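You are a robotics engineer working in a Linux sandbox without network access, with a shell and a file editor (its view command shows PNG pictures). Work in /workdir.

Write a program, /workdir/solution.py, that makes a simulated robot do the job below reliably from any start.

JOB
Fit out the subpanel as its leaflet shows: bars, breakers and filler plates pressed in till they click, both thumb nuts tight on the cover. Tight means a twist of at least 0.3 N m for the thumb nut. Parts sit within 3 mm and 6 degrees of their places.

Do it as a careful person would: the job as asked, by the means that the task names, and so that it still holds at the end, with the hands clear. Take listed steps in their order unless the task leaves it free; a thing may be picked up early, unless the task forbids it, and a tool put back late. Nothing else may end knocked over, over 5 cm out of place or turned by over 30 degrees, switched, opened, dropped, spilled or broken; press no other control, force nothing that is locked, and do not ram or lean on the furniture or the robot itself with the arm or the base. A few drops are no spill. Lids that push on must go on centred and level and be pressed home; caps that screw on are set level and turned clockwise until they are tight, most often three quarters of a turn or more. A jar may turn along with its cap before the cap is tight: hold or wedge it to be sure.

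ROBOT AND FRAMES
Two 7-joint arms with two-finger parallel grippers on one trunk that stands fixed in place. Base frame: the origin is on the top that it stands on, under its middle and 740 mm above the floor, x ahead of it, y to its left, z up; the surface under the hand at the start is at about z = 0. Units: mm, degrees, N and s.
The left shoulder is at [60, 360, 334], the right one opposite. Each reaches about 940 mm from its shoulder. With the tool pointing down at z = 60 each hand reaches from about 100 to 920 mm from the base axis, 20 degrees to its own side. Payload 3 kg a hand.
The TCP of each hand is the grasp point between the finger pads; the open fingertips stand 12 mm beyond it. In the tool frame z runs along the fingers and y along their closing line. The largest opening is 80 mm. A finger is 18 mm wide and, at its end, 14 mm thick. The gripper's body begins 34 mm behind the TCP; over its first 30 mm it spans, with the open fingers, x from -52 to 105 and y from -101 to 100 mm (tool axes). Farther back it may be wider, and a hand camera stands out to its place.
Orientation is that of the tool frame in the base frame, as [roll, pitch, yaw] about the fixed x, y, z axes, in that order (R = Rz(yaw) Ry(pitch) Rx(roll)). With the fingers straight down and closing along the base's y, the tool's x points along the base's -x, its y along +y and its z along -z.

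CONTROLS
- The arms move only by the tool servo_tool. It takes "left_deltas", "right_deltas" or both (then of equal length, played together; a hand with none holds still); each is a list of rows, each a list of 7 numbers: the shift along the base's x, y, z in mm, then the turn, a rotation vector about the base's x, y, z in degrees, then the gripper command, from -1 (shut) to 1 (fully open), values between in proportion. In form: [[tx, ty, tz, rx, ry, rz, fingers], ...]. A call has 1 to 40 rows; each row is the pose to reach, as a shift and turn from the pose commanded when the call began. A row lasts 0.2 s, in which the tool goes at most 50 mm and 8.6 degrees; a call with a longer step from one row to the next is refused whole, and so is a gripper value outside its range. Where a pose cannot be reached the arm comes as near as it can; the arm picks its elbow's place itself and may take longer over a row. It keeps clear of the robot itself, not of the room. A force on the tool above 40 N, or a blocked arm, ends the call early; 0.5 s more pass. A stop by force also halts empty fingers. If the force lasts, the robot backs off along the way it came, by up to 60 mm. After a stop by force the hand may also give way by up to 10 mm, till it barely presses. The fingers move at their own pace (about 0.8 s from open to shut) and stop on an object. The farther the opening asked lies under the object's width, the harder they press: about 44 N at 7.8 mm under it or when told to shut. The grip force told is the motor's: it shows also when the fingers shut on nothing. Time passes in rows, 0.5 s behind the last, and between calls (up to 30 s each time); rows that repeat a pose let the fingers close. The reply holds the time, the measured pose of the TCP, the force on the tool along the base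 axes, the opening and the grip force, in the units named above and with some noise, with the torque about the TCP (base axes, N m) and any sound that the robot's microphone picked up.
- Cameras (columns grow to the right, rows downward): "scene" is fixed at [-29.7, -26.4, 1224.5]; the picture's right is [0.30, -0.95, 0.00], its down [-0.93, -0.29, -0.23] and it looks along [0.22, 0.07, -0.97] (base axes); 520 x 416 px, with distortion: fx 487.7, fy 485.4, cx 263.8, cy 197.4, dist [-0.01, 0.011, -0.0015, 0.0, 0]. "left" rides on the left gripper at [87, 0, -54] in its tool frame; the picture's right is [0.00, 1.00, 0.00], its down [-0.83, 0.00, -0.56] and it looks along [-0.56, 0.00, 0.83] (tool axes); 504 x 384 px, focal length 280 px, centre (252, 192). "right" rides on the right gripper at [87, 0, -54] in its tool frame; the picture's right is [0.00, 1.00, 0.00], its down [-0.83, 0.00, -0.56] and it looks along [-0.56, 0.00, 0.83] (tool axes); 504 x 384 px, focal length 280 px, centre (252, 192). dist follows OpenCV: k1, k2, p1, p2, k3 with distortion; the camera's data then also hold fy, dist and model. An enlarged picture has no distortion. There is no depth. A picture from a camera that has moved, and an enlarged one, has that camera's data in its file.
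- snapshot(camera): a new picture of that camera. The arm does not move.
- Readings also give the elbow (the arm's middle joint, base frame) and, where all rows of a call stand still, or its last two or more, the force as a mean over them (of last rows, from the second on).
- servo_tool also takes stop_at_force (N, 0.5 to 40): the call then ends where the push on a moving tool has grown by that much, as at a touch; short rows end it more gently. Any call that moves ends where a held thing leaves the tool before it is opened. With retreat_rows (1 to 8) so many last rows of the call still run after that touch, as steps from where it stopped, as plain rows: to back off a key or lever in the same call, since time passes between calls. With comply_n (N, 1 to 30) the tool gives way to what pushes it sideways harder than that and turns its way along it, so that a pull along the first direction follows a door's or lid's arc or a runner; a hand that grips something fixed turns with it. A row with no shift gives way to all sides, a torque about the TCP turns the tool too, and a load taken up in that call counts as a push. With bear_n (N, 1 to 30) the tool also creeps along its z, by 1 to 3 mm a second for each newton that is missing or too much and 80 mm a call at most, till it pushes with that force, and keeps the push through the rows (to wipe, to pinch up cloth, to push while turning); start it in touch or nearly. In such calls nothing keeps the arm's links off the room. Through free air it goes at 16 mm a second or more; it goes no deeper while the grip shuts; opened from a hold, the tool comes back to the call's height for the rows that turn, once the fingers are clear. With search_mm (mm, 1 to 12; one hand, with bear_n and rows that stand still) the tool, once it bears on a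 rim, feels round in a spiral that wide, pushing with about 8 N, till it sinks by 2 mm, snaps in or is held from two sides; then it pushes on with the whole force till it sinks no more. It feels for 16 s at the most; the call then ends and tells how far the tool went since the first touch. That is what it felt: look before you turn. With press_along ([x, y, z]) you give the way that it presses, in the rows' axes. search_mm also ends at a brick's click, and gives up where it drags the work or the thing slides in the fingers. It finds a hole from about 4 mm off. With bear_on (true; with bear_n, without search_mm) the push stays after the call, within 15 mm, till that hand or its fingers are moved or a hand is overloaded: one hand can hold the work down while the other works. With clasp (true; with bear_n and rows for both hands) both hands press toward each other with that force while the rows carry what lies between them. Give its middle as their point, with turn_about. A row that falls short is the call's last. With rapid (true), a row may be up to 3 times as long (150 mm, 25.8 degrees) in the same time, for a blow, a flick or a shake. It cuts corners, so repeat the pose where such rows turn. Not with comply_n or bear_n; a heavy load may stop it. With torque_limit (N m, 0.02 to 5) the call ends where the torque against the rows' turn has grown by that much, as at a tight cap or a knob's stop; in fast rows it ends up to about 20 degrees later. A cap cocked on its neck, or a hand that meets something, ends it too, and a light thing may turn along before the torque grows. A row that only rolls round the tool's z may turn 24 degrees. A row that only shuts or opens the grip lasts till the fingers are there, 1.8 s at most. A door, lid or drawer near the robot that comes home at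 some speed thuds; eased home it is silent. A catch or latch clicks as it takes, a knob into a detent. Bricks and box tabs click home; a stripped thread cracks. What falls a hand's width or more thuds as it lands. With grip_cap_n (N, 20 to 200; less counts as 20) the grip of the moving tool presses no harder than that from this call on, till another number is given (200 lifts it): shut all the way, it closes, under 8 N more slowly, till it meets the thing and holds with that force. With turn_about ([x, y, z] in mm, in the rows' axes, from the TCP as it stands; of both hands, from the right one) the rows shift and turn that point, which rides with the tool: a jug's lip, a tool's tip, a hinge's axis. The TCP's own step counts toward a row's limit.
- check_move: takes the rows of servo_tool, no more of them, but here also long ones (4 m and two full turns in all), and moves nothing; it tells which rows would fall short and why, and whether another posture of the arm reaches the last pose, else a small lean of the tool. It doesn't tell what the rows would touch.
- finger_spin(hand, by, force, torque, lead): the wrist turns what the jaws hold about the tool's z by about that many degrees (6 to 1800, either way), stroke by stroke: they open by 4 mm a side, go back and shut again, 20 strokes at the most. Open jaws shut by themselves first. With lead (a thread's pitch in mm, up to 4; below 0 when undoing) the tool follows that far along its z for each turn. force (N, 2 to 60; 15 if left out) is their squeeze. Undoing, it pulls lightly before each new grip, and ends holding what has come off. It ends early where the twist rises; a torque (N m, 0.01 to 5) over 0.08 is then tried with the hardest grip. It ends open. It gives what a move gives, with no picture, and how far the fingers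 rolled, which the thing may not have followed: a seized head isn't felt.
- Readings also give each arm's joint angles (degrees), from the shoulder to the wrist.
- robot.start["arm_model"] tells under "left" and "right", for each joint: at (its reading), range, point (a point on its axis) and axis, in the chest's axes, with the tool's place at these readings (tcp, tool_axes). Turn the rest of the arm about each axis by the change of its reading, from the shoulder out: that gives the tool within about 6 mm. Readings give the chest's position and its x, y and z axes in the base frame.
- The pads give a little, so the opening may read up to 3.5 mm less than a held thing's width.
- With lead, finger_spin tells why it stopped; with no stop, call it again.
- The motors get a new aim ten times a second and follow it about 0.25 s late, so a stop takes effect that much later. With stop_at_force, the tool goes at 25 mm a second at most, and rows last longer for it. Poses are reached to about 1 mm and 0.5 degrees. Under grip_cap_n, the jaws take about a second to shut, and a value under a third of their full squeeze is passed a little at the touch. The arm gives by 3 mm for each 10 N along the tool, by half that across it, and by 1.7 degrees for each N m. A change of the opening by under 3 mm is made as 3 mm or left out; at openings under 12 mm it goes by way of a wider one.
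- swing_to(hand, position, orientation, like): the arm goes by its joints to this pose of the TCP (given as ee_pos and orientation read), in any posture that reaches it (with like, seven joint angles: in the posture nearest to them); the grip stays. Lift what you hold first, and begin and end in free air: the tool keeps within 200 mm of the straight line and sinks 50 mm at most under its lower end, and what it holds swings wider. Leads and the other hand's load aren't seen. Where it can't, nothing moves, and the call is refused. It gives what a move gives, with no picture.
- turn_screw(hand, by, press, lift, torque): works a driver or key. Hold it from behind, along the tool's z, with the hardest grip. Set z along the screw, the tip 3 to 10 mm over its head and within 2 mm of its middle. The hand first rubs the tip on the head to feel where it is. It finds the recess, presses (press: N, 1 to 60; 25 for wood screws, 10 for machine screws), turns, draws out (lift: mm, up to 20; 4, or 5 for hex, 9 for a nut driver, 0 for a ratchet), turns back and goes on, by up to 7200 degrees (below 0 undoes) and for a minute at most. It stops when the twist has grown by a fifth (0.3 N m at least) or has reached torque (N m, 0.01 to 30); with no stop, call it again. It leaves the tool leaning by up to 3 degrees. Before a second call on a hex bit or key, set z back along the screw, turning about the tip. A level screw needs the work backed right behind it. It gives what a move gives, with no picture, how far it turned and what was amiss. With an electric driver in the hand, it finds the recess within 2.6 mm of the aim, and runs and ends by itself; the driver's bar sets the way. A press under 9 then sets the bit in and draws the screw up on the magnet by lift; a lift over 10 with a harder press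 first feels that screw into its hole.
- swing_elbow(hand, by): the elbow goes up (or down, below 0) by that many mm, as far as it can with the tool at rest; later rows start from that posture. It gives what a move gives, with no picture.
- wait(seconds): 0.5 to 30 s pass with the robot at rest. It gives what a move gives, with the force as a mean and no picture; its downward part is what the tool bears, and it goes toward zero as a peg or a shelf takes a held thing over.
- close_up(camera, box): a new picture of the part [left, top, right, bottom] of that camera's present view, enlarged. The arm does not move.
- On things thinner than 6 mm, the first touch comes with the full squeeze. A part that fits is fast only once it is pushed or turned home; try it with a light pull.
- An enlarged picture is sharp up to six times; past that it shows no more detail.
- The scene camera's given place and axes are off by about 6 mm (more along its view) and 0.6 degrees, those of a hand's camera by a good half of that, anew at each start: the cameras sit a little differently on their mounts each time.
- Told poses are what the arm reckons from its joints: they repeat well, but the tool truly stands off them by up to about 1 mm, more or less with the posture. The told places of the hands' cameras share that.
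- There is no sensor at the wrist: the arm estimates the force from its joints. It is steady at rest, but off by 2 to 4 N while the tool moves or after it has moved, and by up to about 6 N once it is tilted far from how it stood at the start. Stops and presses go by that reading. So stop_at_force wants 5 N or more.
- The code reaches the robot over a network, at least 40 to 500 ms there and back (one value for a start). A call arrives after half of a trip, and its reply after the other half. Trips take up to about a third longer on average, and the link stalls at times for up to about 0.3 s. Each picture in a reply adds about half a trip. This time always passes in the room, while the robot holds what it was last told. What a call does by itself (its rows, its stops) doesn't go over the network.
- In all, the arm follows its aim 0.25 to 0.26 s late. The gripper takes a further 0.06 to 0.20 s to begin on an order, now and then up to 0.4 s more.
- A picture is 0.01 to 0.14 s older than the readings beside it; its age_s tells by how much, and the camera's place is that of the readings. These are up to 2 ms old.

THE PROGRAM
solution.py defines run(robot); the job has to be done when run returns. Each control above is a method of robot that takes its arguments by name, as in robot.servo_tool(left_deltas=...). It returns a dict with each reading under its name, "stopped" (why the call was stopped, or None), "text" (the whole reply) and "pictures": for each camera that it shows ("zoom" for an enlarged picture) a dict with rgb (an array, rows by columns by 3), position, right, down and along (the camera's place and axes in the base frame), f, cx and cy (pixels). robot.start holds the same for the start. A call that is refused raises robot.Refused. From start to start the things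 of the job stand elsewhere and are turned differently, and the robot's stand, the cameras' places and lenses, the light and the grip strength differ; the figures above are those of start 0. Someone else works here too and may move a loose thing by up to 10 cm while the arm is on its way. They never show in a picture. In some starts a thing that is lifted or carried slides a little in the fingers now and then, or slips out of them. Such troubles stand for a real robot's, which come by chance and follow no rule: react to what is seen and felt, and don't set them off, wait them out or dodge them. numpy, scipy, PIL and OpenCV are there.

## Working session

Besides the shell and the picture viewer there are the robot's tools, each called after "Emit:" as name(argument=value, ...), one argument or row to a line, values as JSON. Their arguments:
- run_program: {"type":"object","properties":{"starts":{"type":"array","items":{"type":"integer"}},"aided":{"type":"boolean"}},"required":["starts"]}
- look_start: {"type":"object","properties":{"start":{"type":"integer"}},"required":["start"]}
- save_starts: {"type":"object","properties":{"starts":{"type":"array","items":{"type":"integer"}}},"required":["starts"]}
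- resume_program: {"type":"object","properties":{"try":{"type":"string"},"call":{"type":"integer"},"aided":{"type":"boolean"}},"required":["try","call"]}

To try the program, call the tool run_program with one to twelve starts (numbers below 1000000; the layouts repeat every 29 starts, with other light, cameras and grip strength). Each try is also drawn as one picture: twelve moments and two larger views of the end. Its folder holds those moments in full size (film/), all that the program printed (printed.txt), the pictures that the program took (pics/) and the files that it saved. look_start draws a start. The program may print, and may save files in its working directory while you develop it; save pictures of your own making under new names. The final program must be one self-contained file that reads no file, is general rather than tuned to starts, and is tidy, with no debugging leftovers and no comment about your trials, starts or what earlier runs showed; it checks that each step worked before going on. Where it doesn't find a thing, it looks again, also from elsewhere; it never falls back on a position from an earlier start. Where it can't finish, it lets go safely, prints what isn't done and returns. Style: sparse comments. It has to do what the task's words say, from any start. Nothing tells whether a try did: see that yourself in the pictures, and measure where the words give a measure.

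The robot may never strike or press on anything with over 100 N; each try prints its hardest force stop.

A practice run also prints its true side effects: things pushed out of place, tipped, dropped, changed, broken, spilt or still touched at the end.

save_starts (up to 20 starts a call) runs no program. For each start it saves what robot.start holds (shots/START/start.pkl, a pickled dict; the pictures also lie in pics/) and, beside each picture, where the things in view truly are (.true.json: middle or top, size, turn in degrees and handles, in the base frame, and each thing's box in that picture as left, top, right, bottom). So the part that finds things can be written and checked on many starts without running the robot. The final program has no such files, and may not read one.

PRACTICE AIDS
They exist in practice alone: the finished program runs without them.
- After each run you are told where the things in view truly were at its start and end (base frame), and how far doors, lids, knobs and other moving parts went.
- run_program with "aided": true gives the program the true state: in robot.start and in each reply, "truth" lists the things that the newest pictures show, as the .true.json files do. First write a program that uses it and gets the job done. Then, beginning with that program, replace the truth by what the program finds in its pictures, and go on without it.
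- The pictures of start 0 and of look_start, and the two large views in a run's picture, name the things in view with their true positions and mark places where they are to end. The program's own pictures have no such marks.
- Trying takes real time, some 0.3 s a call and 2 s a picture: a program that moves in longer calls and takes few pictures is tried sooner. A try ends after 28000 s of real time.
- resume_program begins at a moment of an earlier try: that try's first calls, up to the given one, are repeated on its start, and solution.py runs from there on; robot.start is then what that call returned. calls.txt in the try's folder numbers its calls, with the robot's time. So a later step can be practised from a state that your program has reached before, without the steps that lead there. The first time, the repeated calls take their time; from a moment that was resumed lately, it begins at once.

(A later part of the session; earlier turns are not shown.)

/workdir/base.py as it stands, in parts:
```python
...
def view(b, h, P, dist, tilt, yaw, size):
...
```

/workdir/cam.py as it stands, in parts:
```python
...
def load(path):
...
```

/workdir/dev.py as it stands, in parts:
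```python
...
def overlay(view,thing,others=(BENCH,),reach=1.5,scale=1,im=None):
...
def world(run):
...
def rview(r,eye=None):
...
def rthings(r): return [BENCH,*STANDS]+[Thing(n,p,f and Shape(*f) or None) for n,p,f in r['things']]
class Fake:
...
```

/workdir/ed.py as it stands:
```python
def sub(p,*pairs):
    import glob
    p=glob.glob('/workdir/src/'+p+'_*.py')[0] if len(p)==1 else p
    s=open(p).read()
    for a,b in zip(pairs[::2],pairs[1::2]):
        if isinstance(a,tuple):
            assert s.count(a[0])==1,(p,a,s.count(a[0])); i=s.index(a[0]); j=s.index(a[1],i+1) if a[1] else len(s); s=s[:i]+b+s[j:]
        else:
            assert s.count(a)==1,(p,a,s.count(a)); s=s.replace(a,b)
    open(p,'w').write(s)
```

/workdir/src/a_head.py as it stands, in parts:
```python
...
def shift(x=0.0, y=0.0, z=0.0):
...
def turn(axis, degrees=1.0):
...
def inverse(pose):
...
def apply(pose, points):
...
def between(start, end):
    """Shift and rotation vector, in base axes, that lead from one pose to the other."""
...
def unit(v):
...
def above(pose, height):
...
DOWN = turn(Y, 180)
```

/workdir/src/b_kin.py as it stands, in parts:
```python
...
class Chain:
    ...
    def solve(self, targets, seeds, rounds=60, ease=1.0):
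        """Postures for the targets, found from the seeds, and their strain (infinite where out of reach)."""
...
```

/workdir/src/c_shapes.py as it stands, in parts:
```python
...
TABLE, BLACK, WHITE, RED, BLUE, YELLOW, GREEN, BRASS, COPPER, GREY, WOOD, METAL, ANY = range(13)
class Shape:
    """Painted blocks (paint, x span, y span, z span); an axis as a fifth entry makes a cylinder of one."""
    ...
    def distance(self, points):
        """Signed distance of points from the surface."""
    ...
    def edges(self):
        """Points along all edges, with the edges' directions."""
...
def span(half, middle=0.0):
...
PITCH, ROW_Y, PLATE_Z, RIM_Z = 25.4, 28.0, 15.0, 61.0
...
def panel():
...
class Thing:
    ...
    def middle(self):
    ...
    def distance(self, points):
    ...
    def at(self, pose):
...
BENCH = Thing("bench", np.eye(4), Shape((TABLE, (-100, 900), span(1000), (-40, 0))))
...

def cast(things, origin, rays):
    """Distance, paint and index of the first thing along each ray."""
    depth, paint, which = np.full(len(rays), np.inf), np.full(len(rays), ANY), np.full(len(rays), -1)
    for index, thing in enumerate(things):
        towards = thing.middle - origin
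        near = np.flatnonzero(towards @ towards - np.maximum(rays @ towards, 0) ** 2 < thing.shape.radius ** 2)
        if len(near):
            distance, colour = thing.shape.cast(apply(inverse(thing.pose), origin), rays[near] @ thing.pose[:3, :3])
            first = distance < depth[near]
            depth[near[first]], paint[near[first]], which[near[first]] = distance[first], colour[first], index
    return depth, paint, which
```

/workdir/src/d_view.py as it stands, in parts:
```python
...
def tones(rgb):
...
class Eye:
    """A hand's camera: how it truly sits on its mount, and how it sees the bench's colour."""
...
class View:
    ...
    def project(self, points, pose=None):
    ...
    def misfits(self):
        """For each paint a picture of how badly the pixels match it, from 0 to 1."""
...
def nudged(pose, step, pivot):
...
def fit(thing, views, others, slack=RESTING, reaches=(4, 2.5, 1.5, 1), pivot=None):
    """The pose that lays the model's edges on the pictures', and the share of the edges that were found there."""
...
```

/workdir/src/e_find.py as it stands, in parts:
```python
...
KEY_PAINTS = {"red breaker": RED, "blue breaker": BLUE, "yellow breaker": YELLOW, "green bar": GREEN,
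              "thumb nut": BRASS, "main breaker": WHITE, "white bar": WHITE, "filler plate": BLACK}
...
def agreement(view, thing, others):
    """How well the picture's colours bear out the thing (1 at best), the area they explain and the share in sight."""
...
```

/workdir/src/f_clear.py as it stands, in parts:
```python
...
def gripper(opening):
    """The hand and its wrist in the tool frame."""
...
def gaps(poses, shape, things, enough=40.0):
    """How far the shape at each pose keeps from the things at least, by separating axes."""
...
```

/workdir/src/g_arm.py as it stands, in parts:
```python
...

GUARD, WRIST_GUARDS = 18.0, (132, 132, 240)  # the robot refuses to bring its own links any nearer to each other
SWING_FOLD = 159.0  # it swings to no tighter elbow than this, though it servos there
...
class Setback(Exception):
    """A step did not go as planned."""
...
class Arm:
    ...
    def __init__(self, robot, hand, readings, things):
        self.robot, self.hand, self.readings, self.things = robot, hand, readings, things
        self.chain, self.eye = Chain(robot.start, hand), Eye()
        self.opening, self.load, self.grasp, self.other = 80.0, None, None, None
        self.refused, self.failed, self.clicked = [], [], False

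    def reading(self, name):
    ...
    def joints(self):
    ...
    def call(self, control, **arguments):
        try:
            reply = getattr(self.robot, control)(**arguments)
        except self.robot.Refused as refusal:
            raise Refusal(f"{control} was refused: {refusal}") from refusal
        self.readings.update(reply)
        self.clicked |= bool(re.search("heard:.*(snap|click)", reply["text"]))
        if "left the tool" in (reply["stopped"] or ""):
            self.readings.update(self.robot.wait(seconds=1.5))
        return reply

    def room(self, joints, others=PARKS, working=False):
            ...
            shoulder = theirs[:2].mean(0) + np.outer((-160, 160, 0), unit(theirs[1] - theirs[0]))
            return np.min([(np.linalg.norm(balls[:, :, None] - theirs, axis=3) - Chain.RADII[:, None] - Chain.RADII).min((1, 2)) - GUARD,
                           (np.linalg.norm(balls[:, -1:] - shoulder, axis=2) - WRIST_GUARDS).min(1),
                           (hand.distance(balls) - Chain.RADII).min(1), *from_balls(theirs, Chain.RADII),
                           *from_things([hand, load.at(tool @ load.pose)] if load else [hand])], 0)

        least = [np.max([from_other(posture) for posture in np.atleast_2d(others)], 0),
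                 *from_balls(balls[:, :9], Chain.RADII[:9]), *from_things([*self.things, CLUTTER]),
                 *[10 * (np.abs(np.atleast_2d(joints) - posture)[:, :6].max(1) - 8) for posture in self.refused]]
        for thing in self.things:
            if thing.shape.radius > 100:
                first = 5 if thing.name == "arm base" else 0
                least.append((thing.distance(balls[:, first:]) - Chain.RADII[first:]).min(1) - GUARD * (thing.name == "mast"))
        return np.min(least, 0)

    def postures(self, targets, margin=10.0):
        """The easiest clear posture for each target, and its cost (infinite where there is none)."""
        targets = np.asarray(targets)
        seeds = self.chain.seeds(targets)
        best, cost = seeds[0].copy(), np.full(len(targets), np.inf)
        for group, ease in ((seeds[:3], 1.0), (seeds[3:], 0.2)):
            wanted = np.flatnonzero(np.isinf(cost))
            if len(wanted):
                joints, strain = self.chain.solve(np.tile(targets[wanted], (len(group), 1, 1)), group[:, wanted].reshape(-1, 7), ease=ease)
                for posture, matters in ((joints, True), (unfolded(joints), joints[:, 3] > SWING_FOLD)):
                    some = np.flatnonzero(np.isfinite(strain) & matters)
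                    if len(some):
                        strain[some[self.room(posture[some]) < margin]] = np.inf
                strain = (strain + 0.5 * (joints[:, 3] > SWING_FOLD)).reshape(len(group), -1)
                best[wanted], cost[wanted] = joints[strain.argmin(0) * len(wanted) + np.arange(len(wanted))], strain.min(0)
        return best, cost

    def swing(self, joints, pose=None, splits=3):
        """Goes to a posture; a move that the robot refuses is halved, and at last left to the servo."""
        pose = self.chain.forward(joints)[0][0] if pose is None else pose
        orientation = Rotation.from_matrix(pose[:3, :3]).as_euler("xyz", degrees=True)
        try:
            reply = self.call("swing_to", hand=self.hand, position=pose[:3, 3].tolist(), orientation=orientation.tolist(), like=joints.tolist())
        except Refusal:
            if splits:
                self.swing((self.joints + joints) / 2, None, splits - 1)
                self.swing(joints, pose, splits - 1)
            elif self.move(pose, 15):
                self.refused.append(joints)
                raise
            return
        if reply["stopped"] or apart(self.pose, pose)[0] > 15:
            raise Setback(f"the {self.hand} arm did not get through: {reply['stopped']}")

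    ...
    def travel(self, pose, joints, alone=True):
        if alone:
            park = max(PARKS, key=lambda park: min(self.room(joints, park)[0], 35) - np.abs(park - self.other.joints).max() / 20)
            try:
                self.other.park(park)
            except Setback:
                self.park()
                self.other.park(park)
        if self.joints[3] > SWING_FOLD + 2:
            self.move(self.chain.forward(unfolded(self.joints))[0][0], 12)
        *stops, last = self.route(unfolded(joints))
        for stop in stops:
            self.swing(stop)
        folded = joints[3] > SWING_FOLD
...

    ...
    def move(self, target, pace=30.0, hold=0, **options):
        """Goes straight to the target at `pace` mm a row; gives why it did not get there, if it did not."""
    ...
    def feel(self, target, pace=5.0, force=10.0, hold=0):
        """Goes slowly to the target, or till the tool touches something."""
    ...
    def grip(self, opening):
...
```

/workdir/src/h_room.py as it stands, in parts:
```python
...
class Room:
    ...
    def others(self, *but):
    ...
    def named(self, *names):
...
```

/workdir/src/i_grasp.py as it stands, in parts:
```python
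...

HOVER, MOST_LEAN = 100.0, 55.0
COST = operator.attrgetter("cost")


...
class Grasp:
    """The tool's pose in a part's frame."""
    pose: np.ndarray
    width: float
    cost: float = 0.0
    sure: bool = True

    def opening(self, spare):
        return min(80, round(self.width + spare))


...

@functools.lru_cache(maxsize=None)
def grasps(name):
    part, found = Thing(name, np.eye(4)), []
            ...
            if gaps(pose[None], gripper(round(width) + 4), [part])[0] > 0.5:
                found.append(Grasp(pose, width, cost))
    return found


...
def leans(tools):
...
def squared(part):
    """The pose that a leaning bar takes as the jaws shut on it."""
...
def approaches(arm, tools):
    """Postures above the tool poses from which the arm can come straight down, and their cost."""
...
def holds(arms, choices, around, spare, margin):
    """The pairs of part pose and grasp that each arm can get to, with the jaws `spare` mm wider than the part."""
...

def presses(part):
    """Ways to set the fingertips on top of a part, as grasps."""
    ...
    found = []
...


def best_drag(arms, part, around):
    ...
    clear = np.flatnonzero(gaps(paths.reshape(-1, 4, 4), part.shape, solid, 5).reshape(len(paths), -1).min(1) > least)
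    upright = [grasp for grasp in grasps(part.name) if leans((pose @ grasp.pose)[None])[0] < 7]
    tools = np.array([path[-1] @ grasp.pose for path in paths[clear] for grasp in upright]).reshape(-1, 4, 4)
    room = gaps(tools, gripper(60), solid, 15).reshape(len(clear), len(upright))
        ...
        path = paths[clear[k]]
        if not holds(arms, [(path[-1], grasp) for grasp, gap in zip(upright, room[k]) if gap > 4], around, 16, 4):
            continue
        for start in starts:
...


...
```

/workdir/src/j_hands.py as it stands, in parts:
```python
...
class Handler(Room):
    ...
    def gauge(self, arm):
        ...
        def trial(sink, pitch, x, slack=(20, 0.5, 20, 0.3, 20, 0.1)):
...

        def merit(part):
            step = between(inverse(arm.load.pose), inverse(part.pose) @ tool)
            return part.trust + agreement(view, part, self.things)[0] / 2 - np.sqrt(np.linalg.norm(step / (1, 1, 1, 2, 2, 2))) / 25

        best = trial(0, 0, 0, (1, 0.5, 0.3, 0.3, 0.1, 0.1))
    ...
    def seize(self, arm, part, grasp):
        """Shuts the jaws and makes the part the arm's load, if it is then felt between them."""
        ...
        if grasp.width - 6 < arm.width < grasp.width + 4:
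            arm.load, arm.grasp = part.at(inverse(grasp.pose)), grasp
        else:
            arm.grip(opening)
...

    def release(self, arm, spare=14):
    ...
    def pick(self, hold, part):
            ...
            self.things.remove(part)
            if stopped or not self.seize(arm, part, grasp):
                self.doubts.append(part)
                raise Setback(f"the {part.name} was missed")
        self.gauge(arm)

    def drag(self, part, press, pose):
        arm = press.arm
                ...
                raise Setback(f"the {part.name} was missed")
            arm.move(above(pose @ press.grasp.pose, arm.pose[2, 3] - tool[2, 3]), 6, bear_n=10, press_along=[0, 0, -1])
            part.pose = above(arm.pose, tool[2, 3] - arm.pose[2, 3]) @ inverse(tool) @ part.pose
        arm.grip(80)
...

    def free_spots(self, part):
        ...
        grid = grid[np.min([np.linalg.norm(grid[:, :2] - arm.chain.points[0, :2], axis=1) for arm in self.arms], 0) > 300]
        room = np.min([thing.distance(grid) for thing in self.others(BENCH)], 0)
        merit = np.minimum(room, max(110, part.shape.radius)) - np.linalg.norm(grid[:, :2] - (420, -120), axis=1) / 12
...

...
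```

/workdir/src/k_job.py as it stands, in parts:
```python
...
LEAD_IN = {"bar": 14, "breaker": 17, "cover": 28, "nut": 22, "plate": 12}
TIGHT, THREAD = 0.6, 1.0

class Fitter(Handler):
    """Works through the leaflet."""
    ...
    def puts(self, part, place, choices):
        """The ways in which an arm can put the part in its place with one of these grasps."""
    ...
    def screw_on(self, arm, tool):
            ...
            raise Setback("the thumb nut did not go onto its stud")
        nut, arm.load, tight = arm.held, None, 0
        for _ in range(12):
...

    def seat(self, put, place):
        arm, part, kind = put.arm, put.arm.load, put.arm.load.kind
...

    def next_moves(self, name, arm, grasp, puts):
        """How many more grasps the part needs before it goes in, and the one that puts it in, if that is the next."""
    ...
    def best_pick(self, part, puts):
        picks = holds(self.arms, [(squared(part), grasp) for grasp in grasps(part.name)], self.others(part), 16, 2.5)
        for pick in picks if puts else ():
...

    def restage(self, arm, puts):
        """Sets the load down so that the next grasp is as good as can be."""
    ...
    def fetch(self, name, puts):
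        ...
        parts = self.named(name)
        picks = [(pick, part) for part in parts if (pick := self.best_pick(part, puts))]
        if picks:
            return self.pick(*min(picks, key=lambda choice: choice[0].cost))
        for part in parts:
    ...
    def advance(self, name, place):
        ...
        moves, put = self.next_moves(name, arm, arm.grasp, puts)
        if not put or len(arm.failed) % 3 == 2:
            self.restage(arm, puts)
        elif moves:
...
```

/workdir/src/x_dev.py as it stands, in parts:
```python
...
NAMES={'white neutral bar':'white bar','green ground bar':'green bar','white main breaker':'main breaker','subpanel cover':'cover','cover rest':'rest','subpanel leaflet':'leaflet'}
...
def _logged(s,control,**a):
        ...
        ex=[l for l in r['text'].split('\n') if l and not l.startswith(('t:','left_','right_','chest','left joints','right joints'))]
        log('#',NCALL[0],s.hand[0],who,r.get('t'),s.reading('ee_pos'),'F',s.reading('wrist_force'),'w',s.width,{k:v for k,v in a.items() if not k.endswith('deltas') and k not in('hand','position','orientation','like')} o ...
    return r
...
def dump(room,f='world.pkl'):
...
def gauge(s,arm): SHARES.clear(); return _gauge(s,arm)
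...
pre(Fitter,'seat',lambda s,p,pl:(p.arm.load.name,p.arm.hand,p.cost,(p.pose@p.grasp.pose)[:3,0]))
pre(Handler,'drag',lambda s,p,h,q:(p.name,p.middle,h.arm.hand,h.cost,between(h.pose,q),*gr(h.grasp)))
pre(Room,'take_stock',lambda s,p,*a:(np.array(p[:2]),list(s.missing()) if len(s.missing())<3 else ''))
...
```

```bash
cd /workdir && python3 - <<'E'
from ed import sub
sub('c',"""

def cast(things""","""FEET = [Thing("foot of an arm", shift(60, y, 0), Shape((ANY, span(76), span(76), (0, 150), 2), (ANY, (-140, 0), span(76), (0, 140))))
        for y in (360, -360)]


def cast(things""")
s=open('src/c_shapes.py').read(); print(repr(s[s.index('FEET')-60:s.index('FEET')+10]))
sub('g',"GUARD, WRIST_GUARDS = 18.0, (132, 132, 240)","GUARD, FOOT_GUARD, WRIST_GUARDS = 18.0, 22.0, (138, 138, 240)",
"""                 *[10 * (np.abs(np.atleast_2d(joints) - posture)[:, :6].max(1) - 8) for posture in self.refused]]
""","""                 gaps(tools, carried[0].shape, FEET, 70) - FOOT_GUARD]
""",
"""                strain = (strain + 0.5""","""                for posture in self.refused:
                    strain[np.abs(joints - posture)[:, :6].max(1) < 6] += 40
                strain = (strain + 0.5""",
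"""                self.refused.append(joints)
                raise
""","""                raise
""",
"""        if "left the tool" in""","""        if "would meet" in reply["text"]:
            self.refused.append(self.goal)
        if "left the tool" in""",
"self.refused, self.failed, self.clicked = [], [], False","self.goal, self.refused, self.failed, self.tries, self.clicked = self.joints, [], [], 0, False",
"""        *stops, last = self.route""","""        self.goal = joints
        *stops, last = self.route""")
sub('i',"""    \"\"\"The tool's pose in a part's frame.\"\"\"
""","""    \"\"\"The tool's pose in a part's frame; jaws that come down askew turn the part till they have the `square` grasp.\"\"\"
""","""    sure: bool = True
""","""    sure: bool = True
    square: "Grasp" = None
""",
"""                found.append(Grasp(pose, width, cost))
    return found
""","""                end_on = part.kind == "bar" and abs(pose[0, :3] @ unit(Eye.MOUNT[:3, 3])) > 0.92
                found.append(Grasp(pose, width, cost + 1.5 * end_on))
    return found


def top_grasps(part, skews=(0,)):
    \"\"\"The grasps straight from above, turned by these angles.\"\"\"
    pose = squared(part)
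    return [Grasp(grasp.pose @ turn(Z, skew), (grasp.width + 14 + abs(skew) / 3.5) / np.cos(np.radians(skew)) - 16,
                  grasp.cost + 3 + abs(skew) / 12, square=grasp) if skew else grasp
            for grasp in grasps(part.name) if leans((pose @ grasp.pose)[None])[0] < 7
            for skew in skews if not skew or part.kind == "bar" and abs(grasp.pose[0, 3]) < 22]
""",
"HOVER, MOST_LEAN = 100.0, 55.0\n","HOVER, MOST_LEAN = 100.0, 55.0\nSKEWS = (-15, 15, -30, 30, -45, 45)\n",
"""def presses(part):""","""def picks(arms, part, choices, around, margin):
    \"\"\"The holds on a part where it lies, with room for it to turn as the jaws shut.\"\"\"
    pose, solid = squared(part), [thing for thing in around if thing is not BENCH]
    turned = np.array([pose @ grasp.pose @ inverse((grasp.square or grasp).pose) for grasp in choices]).reshape(-1, 4, 4)
    room = gaps(turned, part.shape, solid, 5)
    return holds(arms, [(pose, grasp) for grasp, gap in zip(choices, room) if gap > 3 or not grasp.square], around, 16, margin)


def presses(part):""",
"""    upright = [grasp for grasp in grasps(part.name) if leans((pose @ grasp.pose)[None])[0] < 7]
""","""    upright = top_grasps(part, (0, -30, 30))
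""",
"""        if not holds(arms, [(path[-1], grasp) for grasp, gap in zip(upright, room[k]) if gap > 4], around, 16, 4):
""","""        if not picks(arms, part.at(path[-1]), [grasp for grasp, gap in zip(upright, room[k]) if gap > 4], around, 4):
""")
sub('j',"""            arm.load, arm.grasp = part.at(inverse(grasp.pose)), grasp
""","""            arm.load, arm.grasp, arm.tries = part.at(inverse(grasp.pose)), grasp, 0
""",
"""            if stopped or not self.seize(arm, part, grasp):
                self.doubts.append(part)
                raise Setback(f"the {part.name} was missed")
        self.gauge(arm)
""","""            if stopped or not self.seize(arm, part, grasp.square or grasp):
                self.doubts.append(part)
                raise Setback(f"the {part.name} was missed")
            if grasp.width > arm.grasp.width + 8:
                self.doubts.append(self.release(arm))
        if arm.load:
            self.gauge(arm)
""",
"""            arm.move(above(pose @ press.grasp.pose, arm.pose[2, 3] - tool[2, 3]), 6, bear_n=10, press_along=[0, 0, -1])
""","""            arm.feel(above(arm.pose, -3), 1, 20)
            arm.move(above(pose @ press.grasp.pose, arm.pose[2, 3] - tool[2, 3]), 5)
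""",
"""            return part.trust + agreement(view, part, self.things)[0] / 2 - np.sqrt(np.linalg.norm(step / (1, 1, 1, 2, 2, 2))) / 25
""","""            doubt = np.sqrt(np.linalg.norm(step / (1, 1, 1, 2, 2, 2))) / 25 + max(0, 1 - outline(part) / outline(arm.held)) / 3
            return part.trust + agreement(view, part, self.things)[0] / 2 - doubt
""",
"""        def merit(part):
""","""        def outline(part):
            return cv2.contourArea(cv2.convexHull(view.project(apply(part.pose, part.shape.corners)).astype(np.float32)))

        def merit(part):
""",
"""        room = np.min([thing.distance(grid)""","""        grid = grid[np.abs(grid[:, 1] - self.panel.middle[1]) > 220]
        room = np.min([thing.distance(grid)""")
sub('k',("        picks = holds(self.arms, [(squared(part)","    def restage"),"""        found = picks(self.arms, part, grasps(part.name) + top_grasps(part, SKEWS), self.others(part), 2.5)
        for pick in found if puts else ():
            moves, put = self.next_moves(part.name, pick.arm, pick.grasp.square or pick.grasp, puts)
            pick.cost += 5 * moves + (put or puts[0]).cost
        return min(found, key=COST, default=None)

""",
"""        picks = [(pick, part) for part in parts if (pick := self.best_pick(part, puts))]
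        if picks:
            return self.pick(*min(picks, key""","""        choices = [(pick, part) for part in parts if (pick := self.best_pick(part, puts))]
        if choices:
            return self.pick(*min(choices, key""",
"""        if not put or len(arm.failed) % 3 == 2:
""","""        arm.tries += 1
        if not put or arm.tries > 2:
""",
"TIGHT, THREAD = 0.6, 1.0","TIGHT, STROKE = 0.35, 170.0",
("        nut, arm.load, tight = arm.held, None, 0","    def seat"),"""        nut = self.release(arm, 9)
        spare = arm.chain.high[6] - 20 - arm.joints[6] - STROKE
        start = turn(Z, max(90, -spare) + between(DOWN, arm.pose)[5]) @ DOWN
        start[:3, 3] = *nut.middle[:2], RIM_Z + 25.5  # the fingertips pass over the breakers
        tight = 0
        for _ in range(25):
            arm.move(start, hold=1)
            arm.grip(0)
            if arm.width < 20:
                self.doubts.append(nut)
                raise Setback("the thumb nut came off its stud")
            stopped = arm.move(start @ turn(Z, STROKE), torque_limit=TIGHT)
            arm.grip(35)
            tight = tight + 1 if "torque" in (stopped or "") else 0
            if tight == 2:
                return
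        self.faults.append("a thumb nut was not felt to get tight")

""")
sub('x',"'w',s.width,{k:v","'w',s.width,*(('T',s.reading('wrist_torque'),s.joints.round()) if 'screw_on' in who else ()),{k:v")
E
cat tmp/e9.py; cat tmp/k1.out; cat tmp/t16.py
```

```text
'NY, (-140, 0), span(76), (0, 140)))) for y in (360, -360)]]\nFEET = [Th'
def get_bearings(s):
    restore(s,pickle.load(open('/workdir/runs/017_start13/world.pkl','rb')))
    s.things[:]=s.others(*s.named('cover','rest')); s.find_cover()
Room.get_bearings=get_bearings
_put=Fitter.put_in
Fitter.put_in=lambda s,n,p: None if n.split()[-1] in('bar','breaker') else _put(s,n,p)
from ds import *
from multiprocessing import Pool
def work(run):
    T,E,w=world(run); room=Fitter(Fake(0)); room.things+=T; room.panel=T[0]; out=[run[-3:]]
    for name,place in STEPS:
        parts=room.named(name); t=time.time()
        if not parts: continue
        ok=[p for p in parts if room.best_pick(p,[])]
        if not ok:
            way=best_drag(room.arms,parts[0],room.others(parts[0]))
            out.append(f'{name} {parts[0].middle[:2].round()} '+(f'{way[0].arm.hand[0]} w{way[0].grasp.width:.0f} lean{leans((way[0].pose@way[0].grasp.pose)[None])[0]:.0f} {(parts[0].at(way[1]).middle-parts[0].middle)[:2].round()} {between(way[0].pose,way[1])[5]:.0f}' if way else 'NONE')+f' {time.time()-t:.0f}s |')
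        room.things.remove((ok or parts)[0])
    return ' '.join(out)
if __name__=='__main__':
    with Pool(2) as p: print('\n'.join(p.map(work,sorted(sum([glob.glob('/workdir/runs/'+a) for a in sys.argv[1:]],[])))))
```

```bash
cd /workdir && export OMP_NUM_THREADS=1; python3 - <<'E'
from ed import sub
sub('k',"max(90, -spare)","np.clip(-spare, 90, STROKE)")
E
cat tmp/k1.out; timeout 560 python3 tmp/t16.py '026_start89' '026_start97' '026_start96' '026_start100' '026_start105' '026_start88' '026_start94' '026_start90' 2>&1 | tail -12
```

```text
100
105 green bar [208. 133.] r w50 lean20 [-52.  30.] 30 6s | filler plate [150. -20.] l w0 lean0 [-18. -30.] 0 7s |
t88 white bar [528. 254.] l w50 lean0 [ -8. -13.] 30 3s | green bar [449.  98.] l w41 lean0 [30. 18.] 60 3s |
t89 white bar [441. 200.] NONE 2s |
t90 white bar [452. 201.] NONE 2s | yellow breaker [364.  -3.] r w31 lean0 [  0. -35.] 30 2s | filler plate [131. 216.] r w0 lean20 [ -8. -13.] 0 1s |
t94
t96 green bar [193. 251.] NONE 2s |
t97 white bar [494.  95.] l w50 lean0 [ -8. -13.] 30 9s |
```

```bash
cd /workdir && export OMP_NUM_THREADS=1; cat > tmp/t17.py <<'E'
from ds import *
ims=[]
for run,name in (('026_start89','white bar'),('026_start90','white bar'),('026_start96','green bar')):
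    T,E,w=world('/workdir/runs/'+run); room=Fitter(Fake(0)); room.things+=T; room.panel=T[0]
    part=room.named(name)[0]; around=room.others(part); pose=squared(part)
    st=holds(room.arms,[(pose,p) for p in presses(part)],around,0,2.5)
    print(run,part.pose[:3,0],part.pose[:3,2],len(st),[(h.arm.hand[0],round(h.grasp.width),round(leans((pose@h.grasp.pose)[None])[0]),round(h.cost,1)) for h in st[:12]])
    im=np.full((500,500,3),255,np.uint8)
    for t in room.things[1:]:
        for x,y,z in apply(t.pose,t.shape.edges[0]):
            if z<70: cv2.circle(im,(int(250-(y-part.middle[1])*.8),int(250-(x-part.middle[0])*.8)),0,(0,0,255) if t is part else (0,0,0))
    ims.append(im)
cv2.imwrite('/workdir/tmp/a.png',np.hstack(ims))
E
python3 tmp/t17.py; cat tmp/k1.out
```

```text
026_start89 [0.11 0.99 0.  ] [ 0.97 -0.1  -0.21] 0 []
026_start90 [-0.07  1.   -0.  ] [ 0.98  0.07 -0.21] 6 [('l', 50, 20, np.float64(1.4)), ('l', 50, 0, np.float64(1.5)), ('l', 50, 0, np.float64(1.6)), ('r', 50, 0, np.float64(2.0)), ('r', 50, 0, np.float64(2.0)), ('r', 50, 20, np.float64(2.0))]
026_start96 [-0.23 -0.97  0.  ] [-0.95  0.22 -0.21] 0 []
679 1456
```

View /workdir/tmp/a.png

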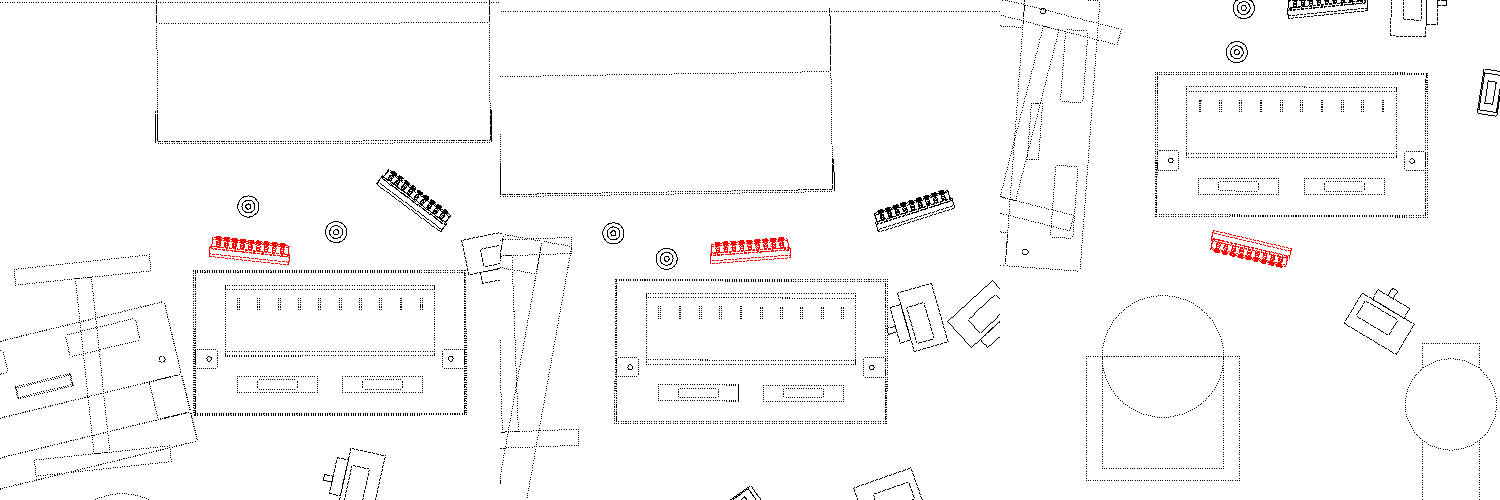

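```bash
cd /workdir; export OMP_NUM_THREADS=1; python3 - <<'E'
from ed import sub
sub('i',("def presses(part):","@functools.lru_cache(maxsize=None)\ndef elbow_room"),'''def presses(part, spread):
    """Ways to set the fingertips on top of a part, as grasps; only spread fingers can steer it."""
    pose = squared(part)
    points = apply(pose, part.shape.edges[0])
    top = apply(inverse(pose), points[points[:, 2] > points[:, 2].max() - 1.5])
    size = np.ptp(top, axis=0)
    middle = apply(pose, np.clip(part.shape.middle, top.min(0) + size / 4, top.max(0) - size / 4))
    along, free = pose[:3, size.argmax()], np.clip(size.max() - 45, 0, 50)
    if spread:
        ways = itertools.product((0,), np.add.outer((0, 180), (0, -7, 7, -14, 14)).ravel(), (0, -15, 15, -30, 30), (0,) * bool(free > 20))
    else:
        ways = itertools.product({0, -0.6 * free, 0.6 * free}, range(0, 360, 15), (0, -20, 20, -40, 40), (0, -15, 15))
    found = []
    for offset, yaw, lean, roll in ways:
        tool = turn(Z, np.degrees(np.arctan2(along[1], along[0])) + 90 + yaw) @ turn(X, roll) @ turn(Y, lean) @ DOWN
        tool = shift(*middle + offset * along) @ tool @ shift(*np.sign(tool[2, :2].round(3)) * (9, 13), -12)
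        askew = spread * abs((yaw + 90) % 180 - 90)
        if not (lean and roll):
            found.append(Grasp(inverse(pose) @ tool, spread * (free - askew), (abs(lean) + abs(roll)) / 12 + askew / 14))
    return found


def slide_path(arms, part, press, around):
    """Poses through which a press takes a part to where it can be picked up; searched wave by wave on a lattice."""
    arm, pivot, solid = press.arm, shift(*part.middle), [thing for thing in around if thing is not BENCH]
    least = min(4, gaps(press.pose[None], part.shape, solid)[0] - 1)
    ends = [grasp for grasp in top_grasps(part, (0, -30, 30)) if part.kind != "bar" or not grasp.pose[0, 3]]
    steps = sorted(itertools.product((0, -1, 1), (0, -1, 1), (0, -1, 1) if press.grasp.width else (0,)), key=np.count_nonzero)
    paths, wave, found = {(0, 0, 0): []}, {(0, 0, 0): approaches(arm, (press.pose @ press.grasp.pose)[None])[0][0]}, []
    for count in range(28):
        fresh = {}
        for step, (cell, joints) in itertools.product(steps, wave.items()):
            x, y, yaw = near = tuple(map(operator.add, cell, step))
            if near not in paths and abs(yaw) < 8:
                paths[near], fresh[near] = [*paths[cell], nudged(press.pose, np.array([12 * x, 12 * y, 0, 0, 0, 12 * yaw]), pivot)], joints
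        if not fresh or len(paths) > 6000:
            break
        poses = np.array([paths[cell][-1] for cell in fresh])
        joints, strain = arm.chain.solve(poses @ press.grasp.pose, list(fresh.values()), 6, 0)
        clear = (np.isfinite(strain) & (arm.room(joints, working=True) > 8) & (gaps(poses, part.shape, solid, 5) > least)
                 & (gaps(poses @ press.grasp.pose, gripper(press.grasp.opening(0)), solid, 5) > 2.5))
        wave = dict(itertools.compress(zip(fresh, joints), clear))
        room = np.max([gaps(poses[clear] @ grasp.pose, gripper(grasp.opening(16)), solid, 15) - 3 * bool(grasp.square) for grasp in ends], 0)
        for k in np.argsort(-room)[:min(40, (room > 4).sum()):8]:
            path = paths[list(wave)[k]]
            if picks(arms, part.at(path[-1]), ends, around, 4):
                found.append((room[k] - 1.5 * count, path))
                break
        if len(found) > 2:
            break
    return max(found, key=operator.itemgetter(0))[1] if found else None


def best_drag(arms, part, around):
    """A press on a part that cannot be grasped where it lies, and the way to slide it."""
    for spread in (True, False) if top_grasps(part) else ():
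        starts = holds(arms, [(squared(part), press) for press in presses(part, spread)], around, 0, 2.5)
        for press in starts[:3] + starts[3:60:10]:
            if path := slide_path(arms, part, press, around):
                return press, path


''')
sub('j',"def drag(self, part, press, pose):","def drag(self, part, press, path):",
"""            arm.move(above(pose @ press.grasp.pose, arm.pose[2, 3] - tool[2, 3]), 5)
""","""            for pose in path:
                if arm.move(above(pose @ press.grasp.pose, arm.pose[2, 3] - tool[2, 3]), 6):
                    break
""")
sub('x',"between(h.pose,q),*gr","(p.at(q[-1]).middle-p.middle)[:2],between(h.pose,q[-1])[5],*gr")
s=open('tmp/t16.py').read().replace('way[1]','way[1][-1]'); open('tmp/t16.py','w').write(s)
E
timeout 560 python3 tmp/t16.py '026_start89' '026_start97' '026_start96' '026_start105' '026_start88' '026_start90' 2>&1 | tail -12
```

```text
105 green bar [208. 133.] r w43 lean0 [ -24. -240.] 48 3s | filler plate [150. -20.] l w0 lean0 [ 24. -24.] 0 1s |
t88 white bar [528. 254.] l w50 lean0 [-36. -48.] -36 2s | green bar [449.  98.] l w41 lean0 [36. 36.] -36 2s |
t89 white bar [441. 200.] l w43 lean0 [48. 72.] -24 1s |
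t90 white bar [452. 201.] l w50 lean0 [ 120. -192.] 24 2s | yellow breaker [364.  -3.] l w31 lean0 [ 24. -24.] -12 2s | filler plate [131. 216.] r w0 lean15 [  0. -12.] 0 2s |
t96 green bar [193. 251.] r w43 lean0 [-72. -48.] -84 3s |
t97 white bar [494.  95.] l w50 lean0 [  0. 168.] 36 3s |
```

```bash
cd /workdir; export OMP_NUM_THREADS=1; cat > tmp/k2.py <<'E'
import sys; sys.path.insert(0,'/workdir'); sys.path.insert(0,'/workdir/tmp')
from ds import *
from multiprocessing import Pool
D=pickle.load(open('tmp/cands2.pkl','rb'))
def one(d):
    r,C=d
    if not C: return []
    v=rview(r); T=[t for t in rthings(r) if not(t.name in r['names'] and np.linalg.norm((t.middle-r['spot'])[:2])<12)]
    return [(r['run'][9:],r['n'],name,share,*agreement(v,Thing(name,pose),T),odds,lab,poss) for name,pose,share,odds,lab,poss in C]
with Pool(2) as p: O=p.map(one,D,8)
pickle.dump(O,open('tmp/k2.pkl','wb'))
by=collections.defaultdict(list); bad=[]; low=[]
for C in O:
    tr=lambda c:c[3]*c[4]*min(1,c[6]/.8)*c[9]
    good=[c for c in C if c[8]]
    if good:
        g=max(good,key=tr)
        if g[6]>.75:
            by[g[2]].append((g[3],g[4],tr(g)))
            if tr(g)<.45: low.append(g)
    ok=[c for c in C if tr(c)>.36]
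    if ok:
        b=max(ok,key=lambda c:c[5]*(.5+c[3])*c[4]*c[7])
        if not b[8]: bad.append(b)
for n,v in by.items(): v=np.array(v); print(n,len(v),'share',np.quantile(v[:,0],(.05,.5)),'match',np.quantile(v[:,1],(.05,.5)),'fail',(v[:,2]<.42).sum())
f=lambda c:f'{c[0][5:]}:{c[1]} {"".join(w[:2] for w in c[2].split())} {c[3]:.2f} {c[4]:.2f}'
print('LOW',*map(f,low),sep=' | '); print('FALSE',*map(f,bad),sep=' | ')
E
time python3 tmp/k2.py
```

```text
thumb nut 68 share [0.8  0.97] match [0.61 0.85] fail 1
red breaker 47 share [0.67 0.83] match [0.75 0.94] fail 1
blue breaker 66 share [0.65 0.78] match [0.67 0.91] fail 4
green bar 52 share [0.81 0.91] match [0.54 0.82] fail 1
filler plate 39 share [0.85 1.  ] match [0.82 0.99] fail 1
yellow breaker 36 share [0.68 0.79] match [0.73 0.94] fail 1
main breaker 37 share [0.72 0.85] match [0.66 0.95] fail 0
white bar 102 share [0.54 0.88] match [0.64 0.86] fail 3
LOW | 5:112 blbr 0.71 0.66 | 5:117 thnu 0.97 0.39 | 5:118 blbr 0.68 0.69 | 5:120 grba 0.92 0.31 | 105:128 thnu 0.99 0.43 | 88:91 grba 0.68 0.64 | 88:149 whba 0.47 0.60 | 88:471 blbr 0.63 0.43 | 92:96 fipl 0.42 0.90 | 94:104 blbr 0.61 0.61 | 94:169 rebr 0.75 0.52 | 94:229 whba 0.41 0.51 | 94:264 whba 0.43 0.57 | 94:389 rebr 0.91 0.46 | 96:117 yebr 0.91 0.94
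FALSE | 4:127 grba 0.86 0.65 | 4:132 grba 0.63 0.66 | 4:563 fipl 0.53 0.68 | 5:94 fipl 0.61 0.65 | 5:101 fipl 0.75 0.52 | 100:121 fipl 0.63 0.65 | 105:226 grba 0.75 0.62 | 88:149 whba 0.43 0.96 | 90:148 fipl 0.75 0.91 | 92:96 fipl 0.86 0.99 | 92:124 fipl 0.59 0.63 | 92:214 whba 0.72 0.92 | 94:121 fipl 0.74 0.50 | 94:264 whba 0.54 0.68 | 95:129 fipl 0.70 0.64 | 95:140 fipl 0.83 0.94 | 96:95 fipl 0.51 0.77 | 96:107 fipl 0.61 0.72 | 97:135 fipl 0.59 0.73
real	1m21.620s
user	2m33.910s
sys	0m3.854s
```

```bash
cd /workdir && export OMP_NUM_THREADS=1; cat > tmp/k3.py <<'E'
import sys; sys.path.insert(0,'/workdir'); sys.path.insert(0,'/workdir/tmp')
from ds import *
D=pickle.load(open('tmp/cands2.pkl','rb')); O=pickle.load(open('tmp/k2.pkl','rb')); ims=[]; miss=[]
for (r,C),o in zip(D,O):
    key=f"{r['run'][14:]}:{r['n']}"
    near=[u for u in r['truth'] if NAMES.get(u['name'],u['name']) in r['names'] and np.linalg.norm((r['spot']-u['centre'])[:2])<25]
    if near and not any(c[8] for c in o): miss.append(key+' '+near[0]['name'][:9])
    if key in sys.argv[1:]:
        v=rview(r); k=max(range(len(o)),key=lambda k:o[k][5]*(.5+o[k][3])*o[k][4]*o[k][7]) if o else None
        im=overlay(v,Thing(C[k][0],C[k][1]),scale=.55) if o else cv2.resize(v.rgb[:,:,::-1],None,fx=.55,fy=.55)
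        cv2.putText(im,key+(f' {o[k][3]:.2f} {o[k][4]:.2f} {o[k][6]:.2f}' if o else ''),(3,14),0,.45,(0,255,255),1); ims.append(cv2.resize(im,(277,211)))
print(miss)
while len(ims)%5: ims.append(0*ims[0])
if ims: cv2.imwrite('tmp/a.png',np.vstack([np.hstack(ims[i:i+5]) for i in range(0,len(ims),5)]))
E
python3 tmp/k3.py 4:127 4:132 5:94 5:117 5:120 100:121 105:226 88:149 90:148 92:96 92:214 94:194 94:202 94:264 95:140
```

```text
['4:132 green gro', '4:232 white neu', '4:416 white mai', '4:562 blue brea', '4:567 blue brea', '106:166 green gro', '90:154 thumb nut', '90:156 thumb nut', '90:256 white neu', '92:103 blue brea', '92:214 white neu', '92:330 white mai', '94:97 red break', '94:103 red break', '94:129 filler pl', '94:187 white neu', '94:194 white neu', '94:202 white neu', '94:218 white neu', '94:222 white neu', '94:235 white neu', '94:259 white neu', '94:343 filler pl', '94:424 white neu']
```

View /workdir/tmp/a.png

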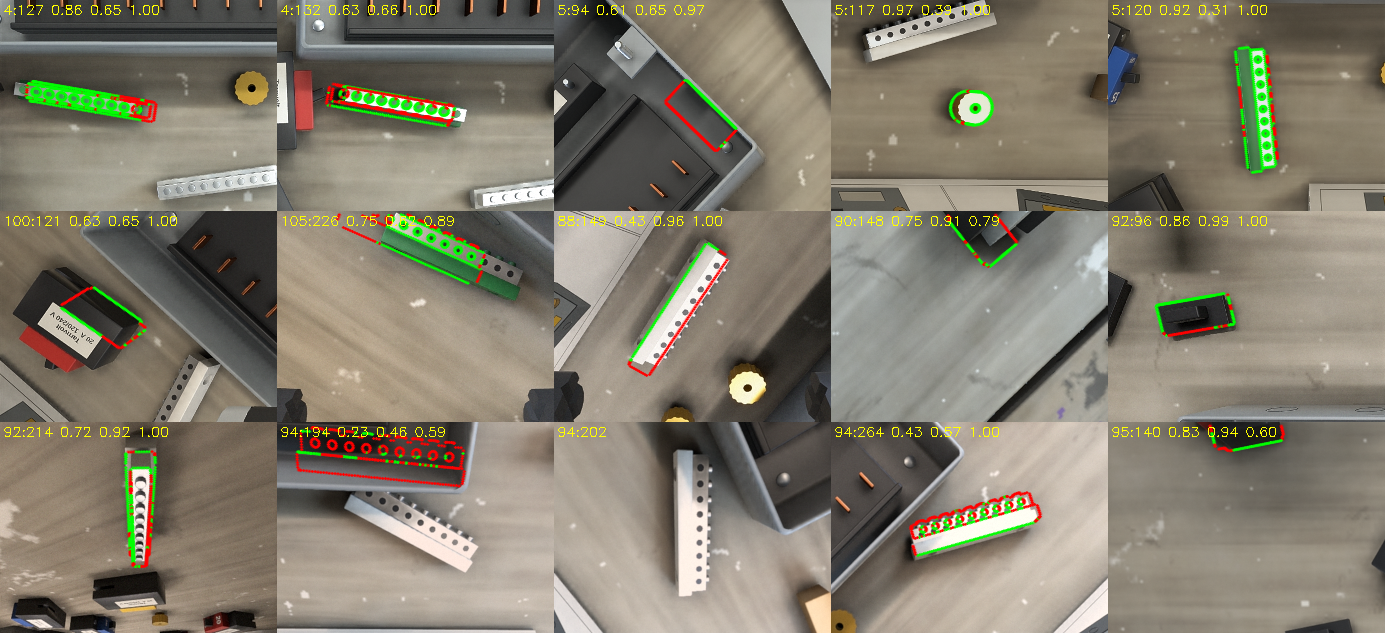

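```bash
cd /workdir && export OMP_NUM_THREADS=1; python3 - <<'E'
from ed import sub
sub('d',("        for _ in range(3):\n            bare","        noise = 0.02"),"""
        def level(values, mask):
            small = cv2.resize(np.dstack([values, mask]) * mask[..., None], None, fx=1 / 8, fy=1 / 8, interpolation=cv2.INTER_AREA)
            small = cv2.GaussianBlur(small, (0, 0), min(self.focal / 45, 25))
            return cv2.resize(small[..., :-1] / (small[..., -1:] + 0.02), self.size)

        for _ in range(3):
            bare = (np.linalg.norm(hue - 0.3 * (hue @ WARM)[..., None] * WARM, axis=2) < 0.045) & (light > -1.2) & (light < 0.6)
            if bare.mean() > 0.15:
                hue -= level(hue, bare)
        light -= level(light, bare)
""",
"""            elif paint == BLACK:
""","""            elif paint in (WHITE, METAL):
                width = noise + 0.12 * np.clip(light - 0.1, 0, 0.3)
            elif paint == BLACK:
""",
"NEUTRAL = np.array([-0.06, -0.11])","NEUTRAL, WARM = np.array([-0.06, -0.11]), np.array([0.6, 0.8])")
sub('e',"(turn(X, 180), 0.75)]","(turn(X, 180), 0.6)]","(turn(Y, 180), 0.8)]","(turn(Y, 180), 0.7)]",
"""    thing.pose, share = max(fits, key=operator.itemgetter(1))
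""","""    thing.pose, share = max(fits, key=operator.itemgetter(1))
    if thing.kind == "bar" and share > 0.4:
        slid = [fit(thing.at(thing.pose @ shift(x)), [view], others, reaches=(2, 1)) for x in (0, -10, 10, -20, 20)]
        thing.pose, share = max(slid, key=lambda trial: trial[1] + agreement(view, thing.at(trial[0]), others)[0] / 2)
""",
"""                best, most = thing, merit * odds
""","""                best, most, thing.trust = thing, merit * odds, thing.trust * min(1, odds)
""")
E
cp tmp/cands2.pkl tmp/cands2_old.pkl; time python3 tmp/k1.py
```

```text
679 1388
real	8m57.682s
user	17m27.012s
sys	0m2.259s
```

```bash
cd /workdir && export OMP_NUM_THREADS=1; python3 tmp/k2.py; python3 tmp/k3.py
```

```text
thumb nut 68 share [0.8  0.97] match [0.62 0.85] fail 0
red breaker 49 share [0.67 0.83] match [0.51 0.95] fail 2
blue breaker 66 share [0.65 0.78] match [0.8  0.91] fail 2
green bar 54 share [0.77 0.91] match [0.63 0.85] fail 0
filler plate 40 share [0.85 1.  ] match [0.93 0.99] fail 1
yellow breaker 36 share [0.68 0.79] match [0.76 0.94] fail 1
main breaker 37 share [0.72 0.85] match [0.86 0.95] fail 0
white bar 108 share [0.53 0.88] match [0.61 0.87] fail 5
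LOW | 5:112 blbr 0.71 0.66 | 5:118 blbr 0.68 0.69 | 88:149 whba 0.49 0.59 | 90:256 whba 0.43 0.69 | 92:96 fipl 0.42 0.89 | 94:103 rebr 0.72 0.50 | 94:169 rebr 0.75 0.52 | 94:229 whba 0.41 0.62 | 94:264 whba 0.43 0.64 | 94:363 whba 0.31 0.54 | 94:389 rebr 0.91 0.47 | 94:396 whba 0.89 0.50 | 96:117 yebr 0.91 0.94
FALSE | 4:563 fipl 0.53 0.68 | 5:94 fipl 0.61 0.65 | 5:101 fipl 0.75 0.52 | 5:103 fipl 0.77 0.47 | 100:121 fipl 0.63 0.65 | 105:226 grba 0.60 0.70 | 90:121 fipl 0.51 0.78 | 90:148 fipl 0.75 0.92 | 92:124 fipl 0.59 0.62 | 92:219 whba 0.56 0.93 | 94:121 fipl 0.74 0.58 | 94:229 whba 0.56 0.84 | 95:129 fipl 0.70 0.64 | 95:140 fipl 0.83 0.95 | 96:95 fipl 0.51 0.77 | 96:107 fipl 0.61 0.72 | 96:140 thnu 0.46 0.80 | 97:135 fipl 0.59 0.73
['4:416 white mai', '4:562 blue brea', '4:567 blue brea', '106:166 green gro', '90:154 thumb nut', '90:156 thumb nut', '92:103 blue brea', '92:219 white neu', '92:330 white mai', '94:187 white neu', '94:194 white neu', '94:202 white neu', '94:235 white neu', '94:343 filler pl', '94:424 white neu']
```

```bash
cd /workdir && export OMP_NUM_THREADS=1; cat > tmp/k4.py <<'E'
import sys; sys.path.insert(0,'/workdir'); sys.path.insert(0,'/workdir/tmp')
from ds import *
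D=pickle.load(open('tmp/cands2.pkl','rb')); rows=[]
for r,C in D:
    key=f"{r['run'][14:]}:{r['n']}"
    if key in sys.argv[1:]:
        v=rview(r); p=KEY_PAINTS[r['names'][0]]
        row=[v.rgb[:,:,::-1]]+[cv2.cvtColor((255*(1-v.misfits[k])).astype(np.uint8),cv2.COLOR_GRAY2BGR) for k in (TABLE,p,METAL if 'bar' in r['names'][-1] else BLACK)]
        rows.append(cv2.resize(np.hstack(row),None,fx=.55,fy=.55,interpolation=cv2.INTER_AREA))
        if key=='94:202':
            for px in ((235,280),(235,90),(272,250),(150,280),(330,330)): c=v.smooth[px[1],px[0]]; print(c.round(),round(float(tones(c)[0]-tones(v.eye.bench)[0]),2),tones(c)[1]-tones(v.eye.bench)[1])
cv2.imwrite('tmp/a.png',np.vstack(rows))
E
python3 tmp/k4.py 94:202 94:389 106:166 88:149
```

```text
[254. 241. 231.] 0.59 [-0.03 -0.05]
[180. 183. 188.] 0.32 [-0.09 -0.12]
[254. 242. 232.] 0.59 [-0.03 -0.06]
[191. 181. 168.] 0.3 [-0.02 -0.03]
[192. 180. 168.] 0.3 [-0.02 -0.03]
```

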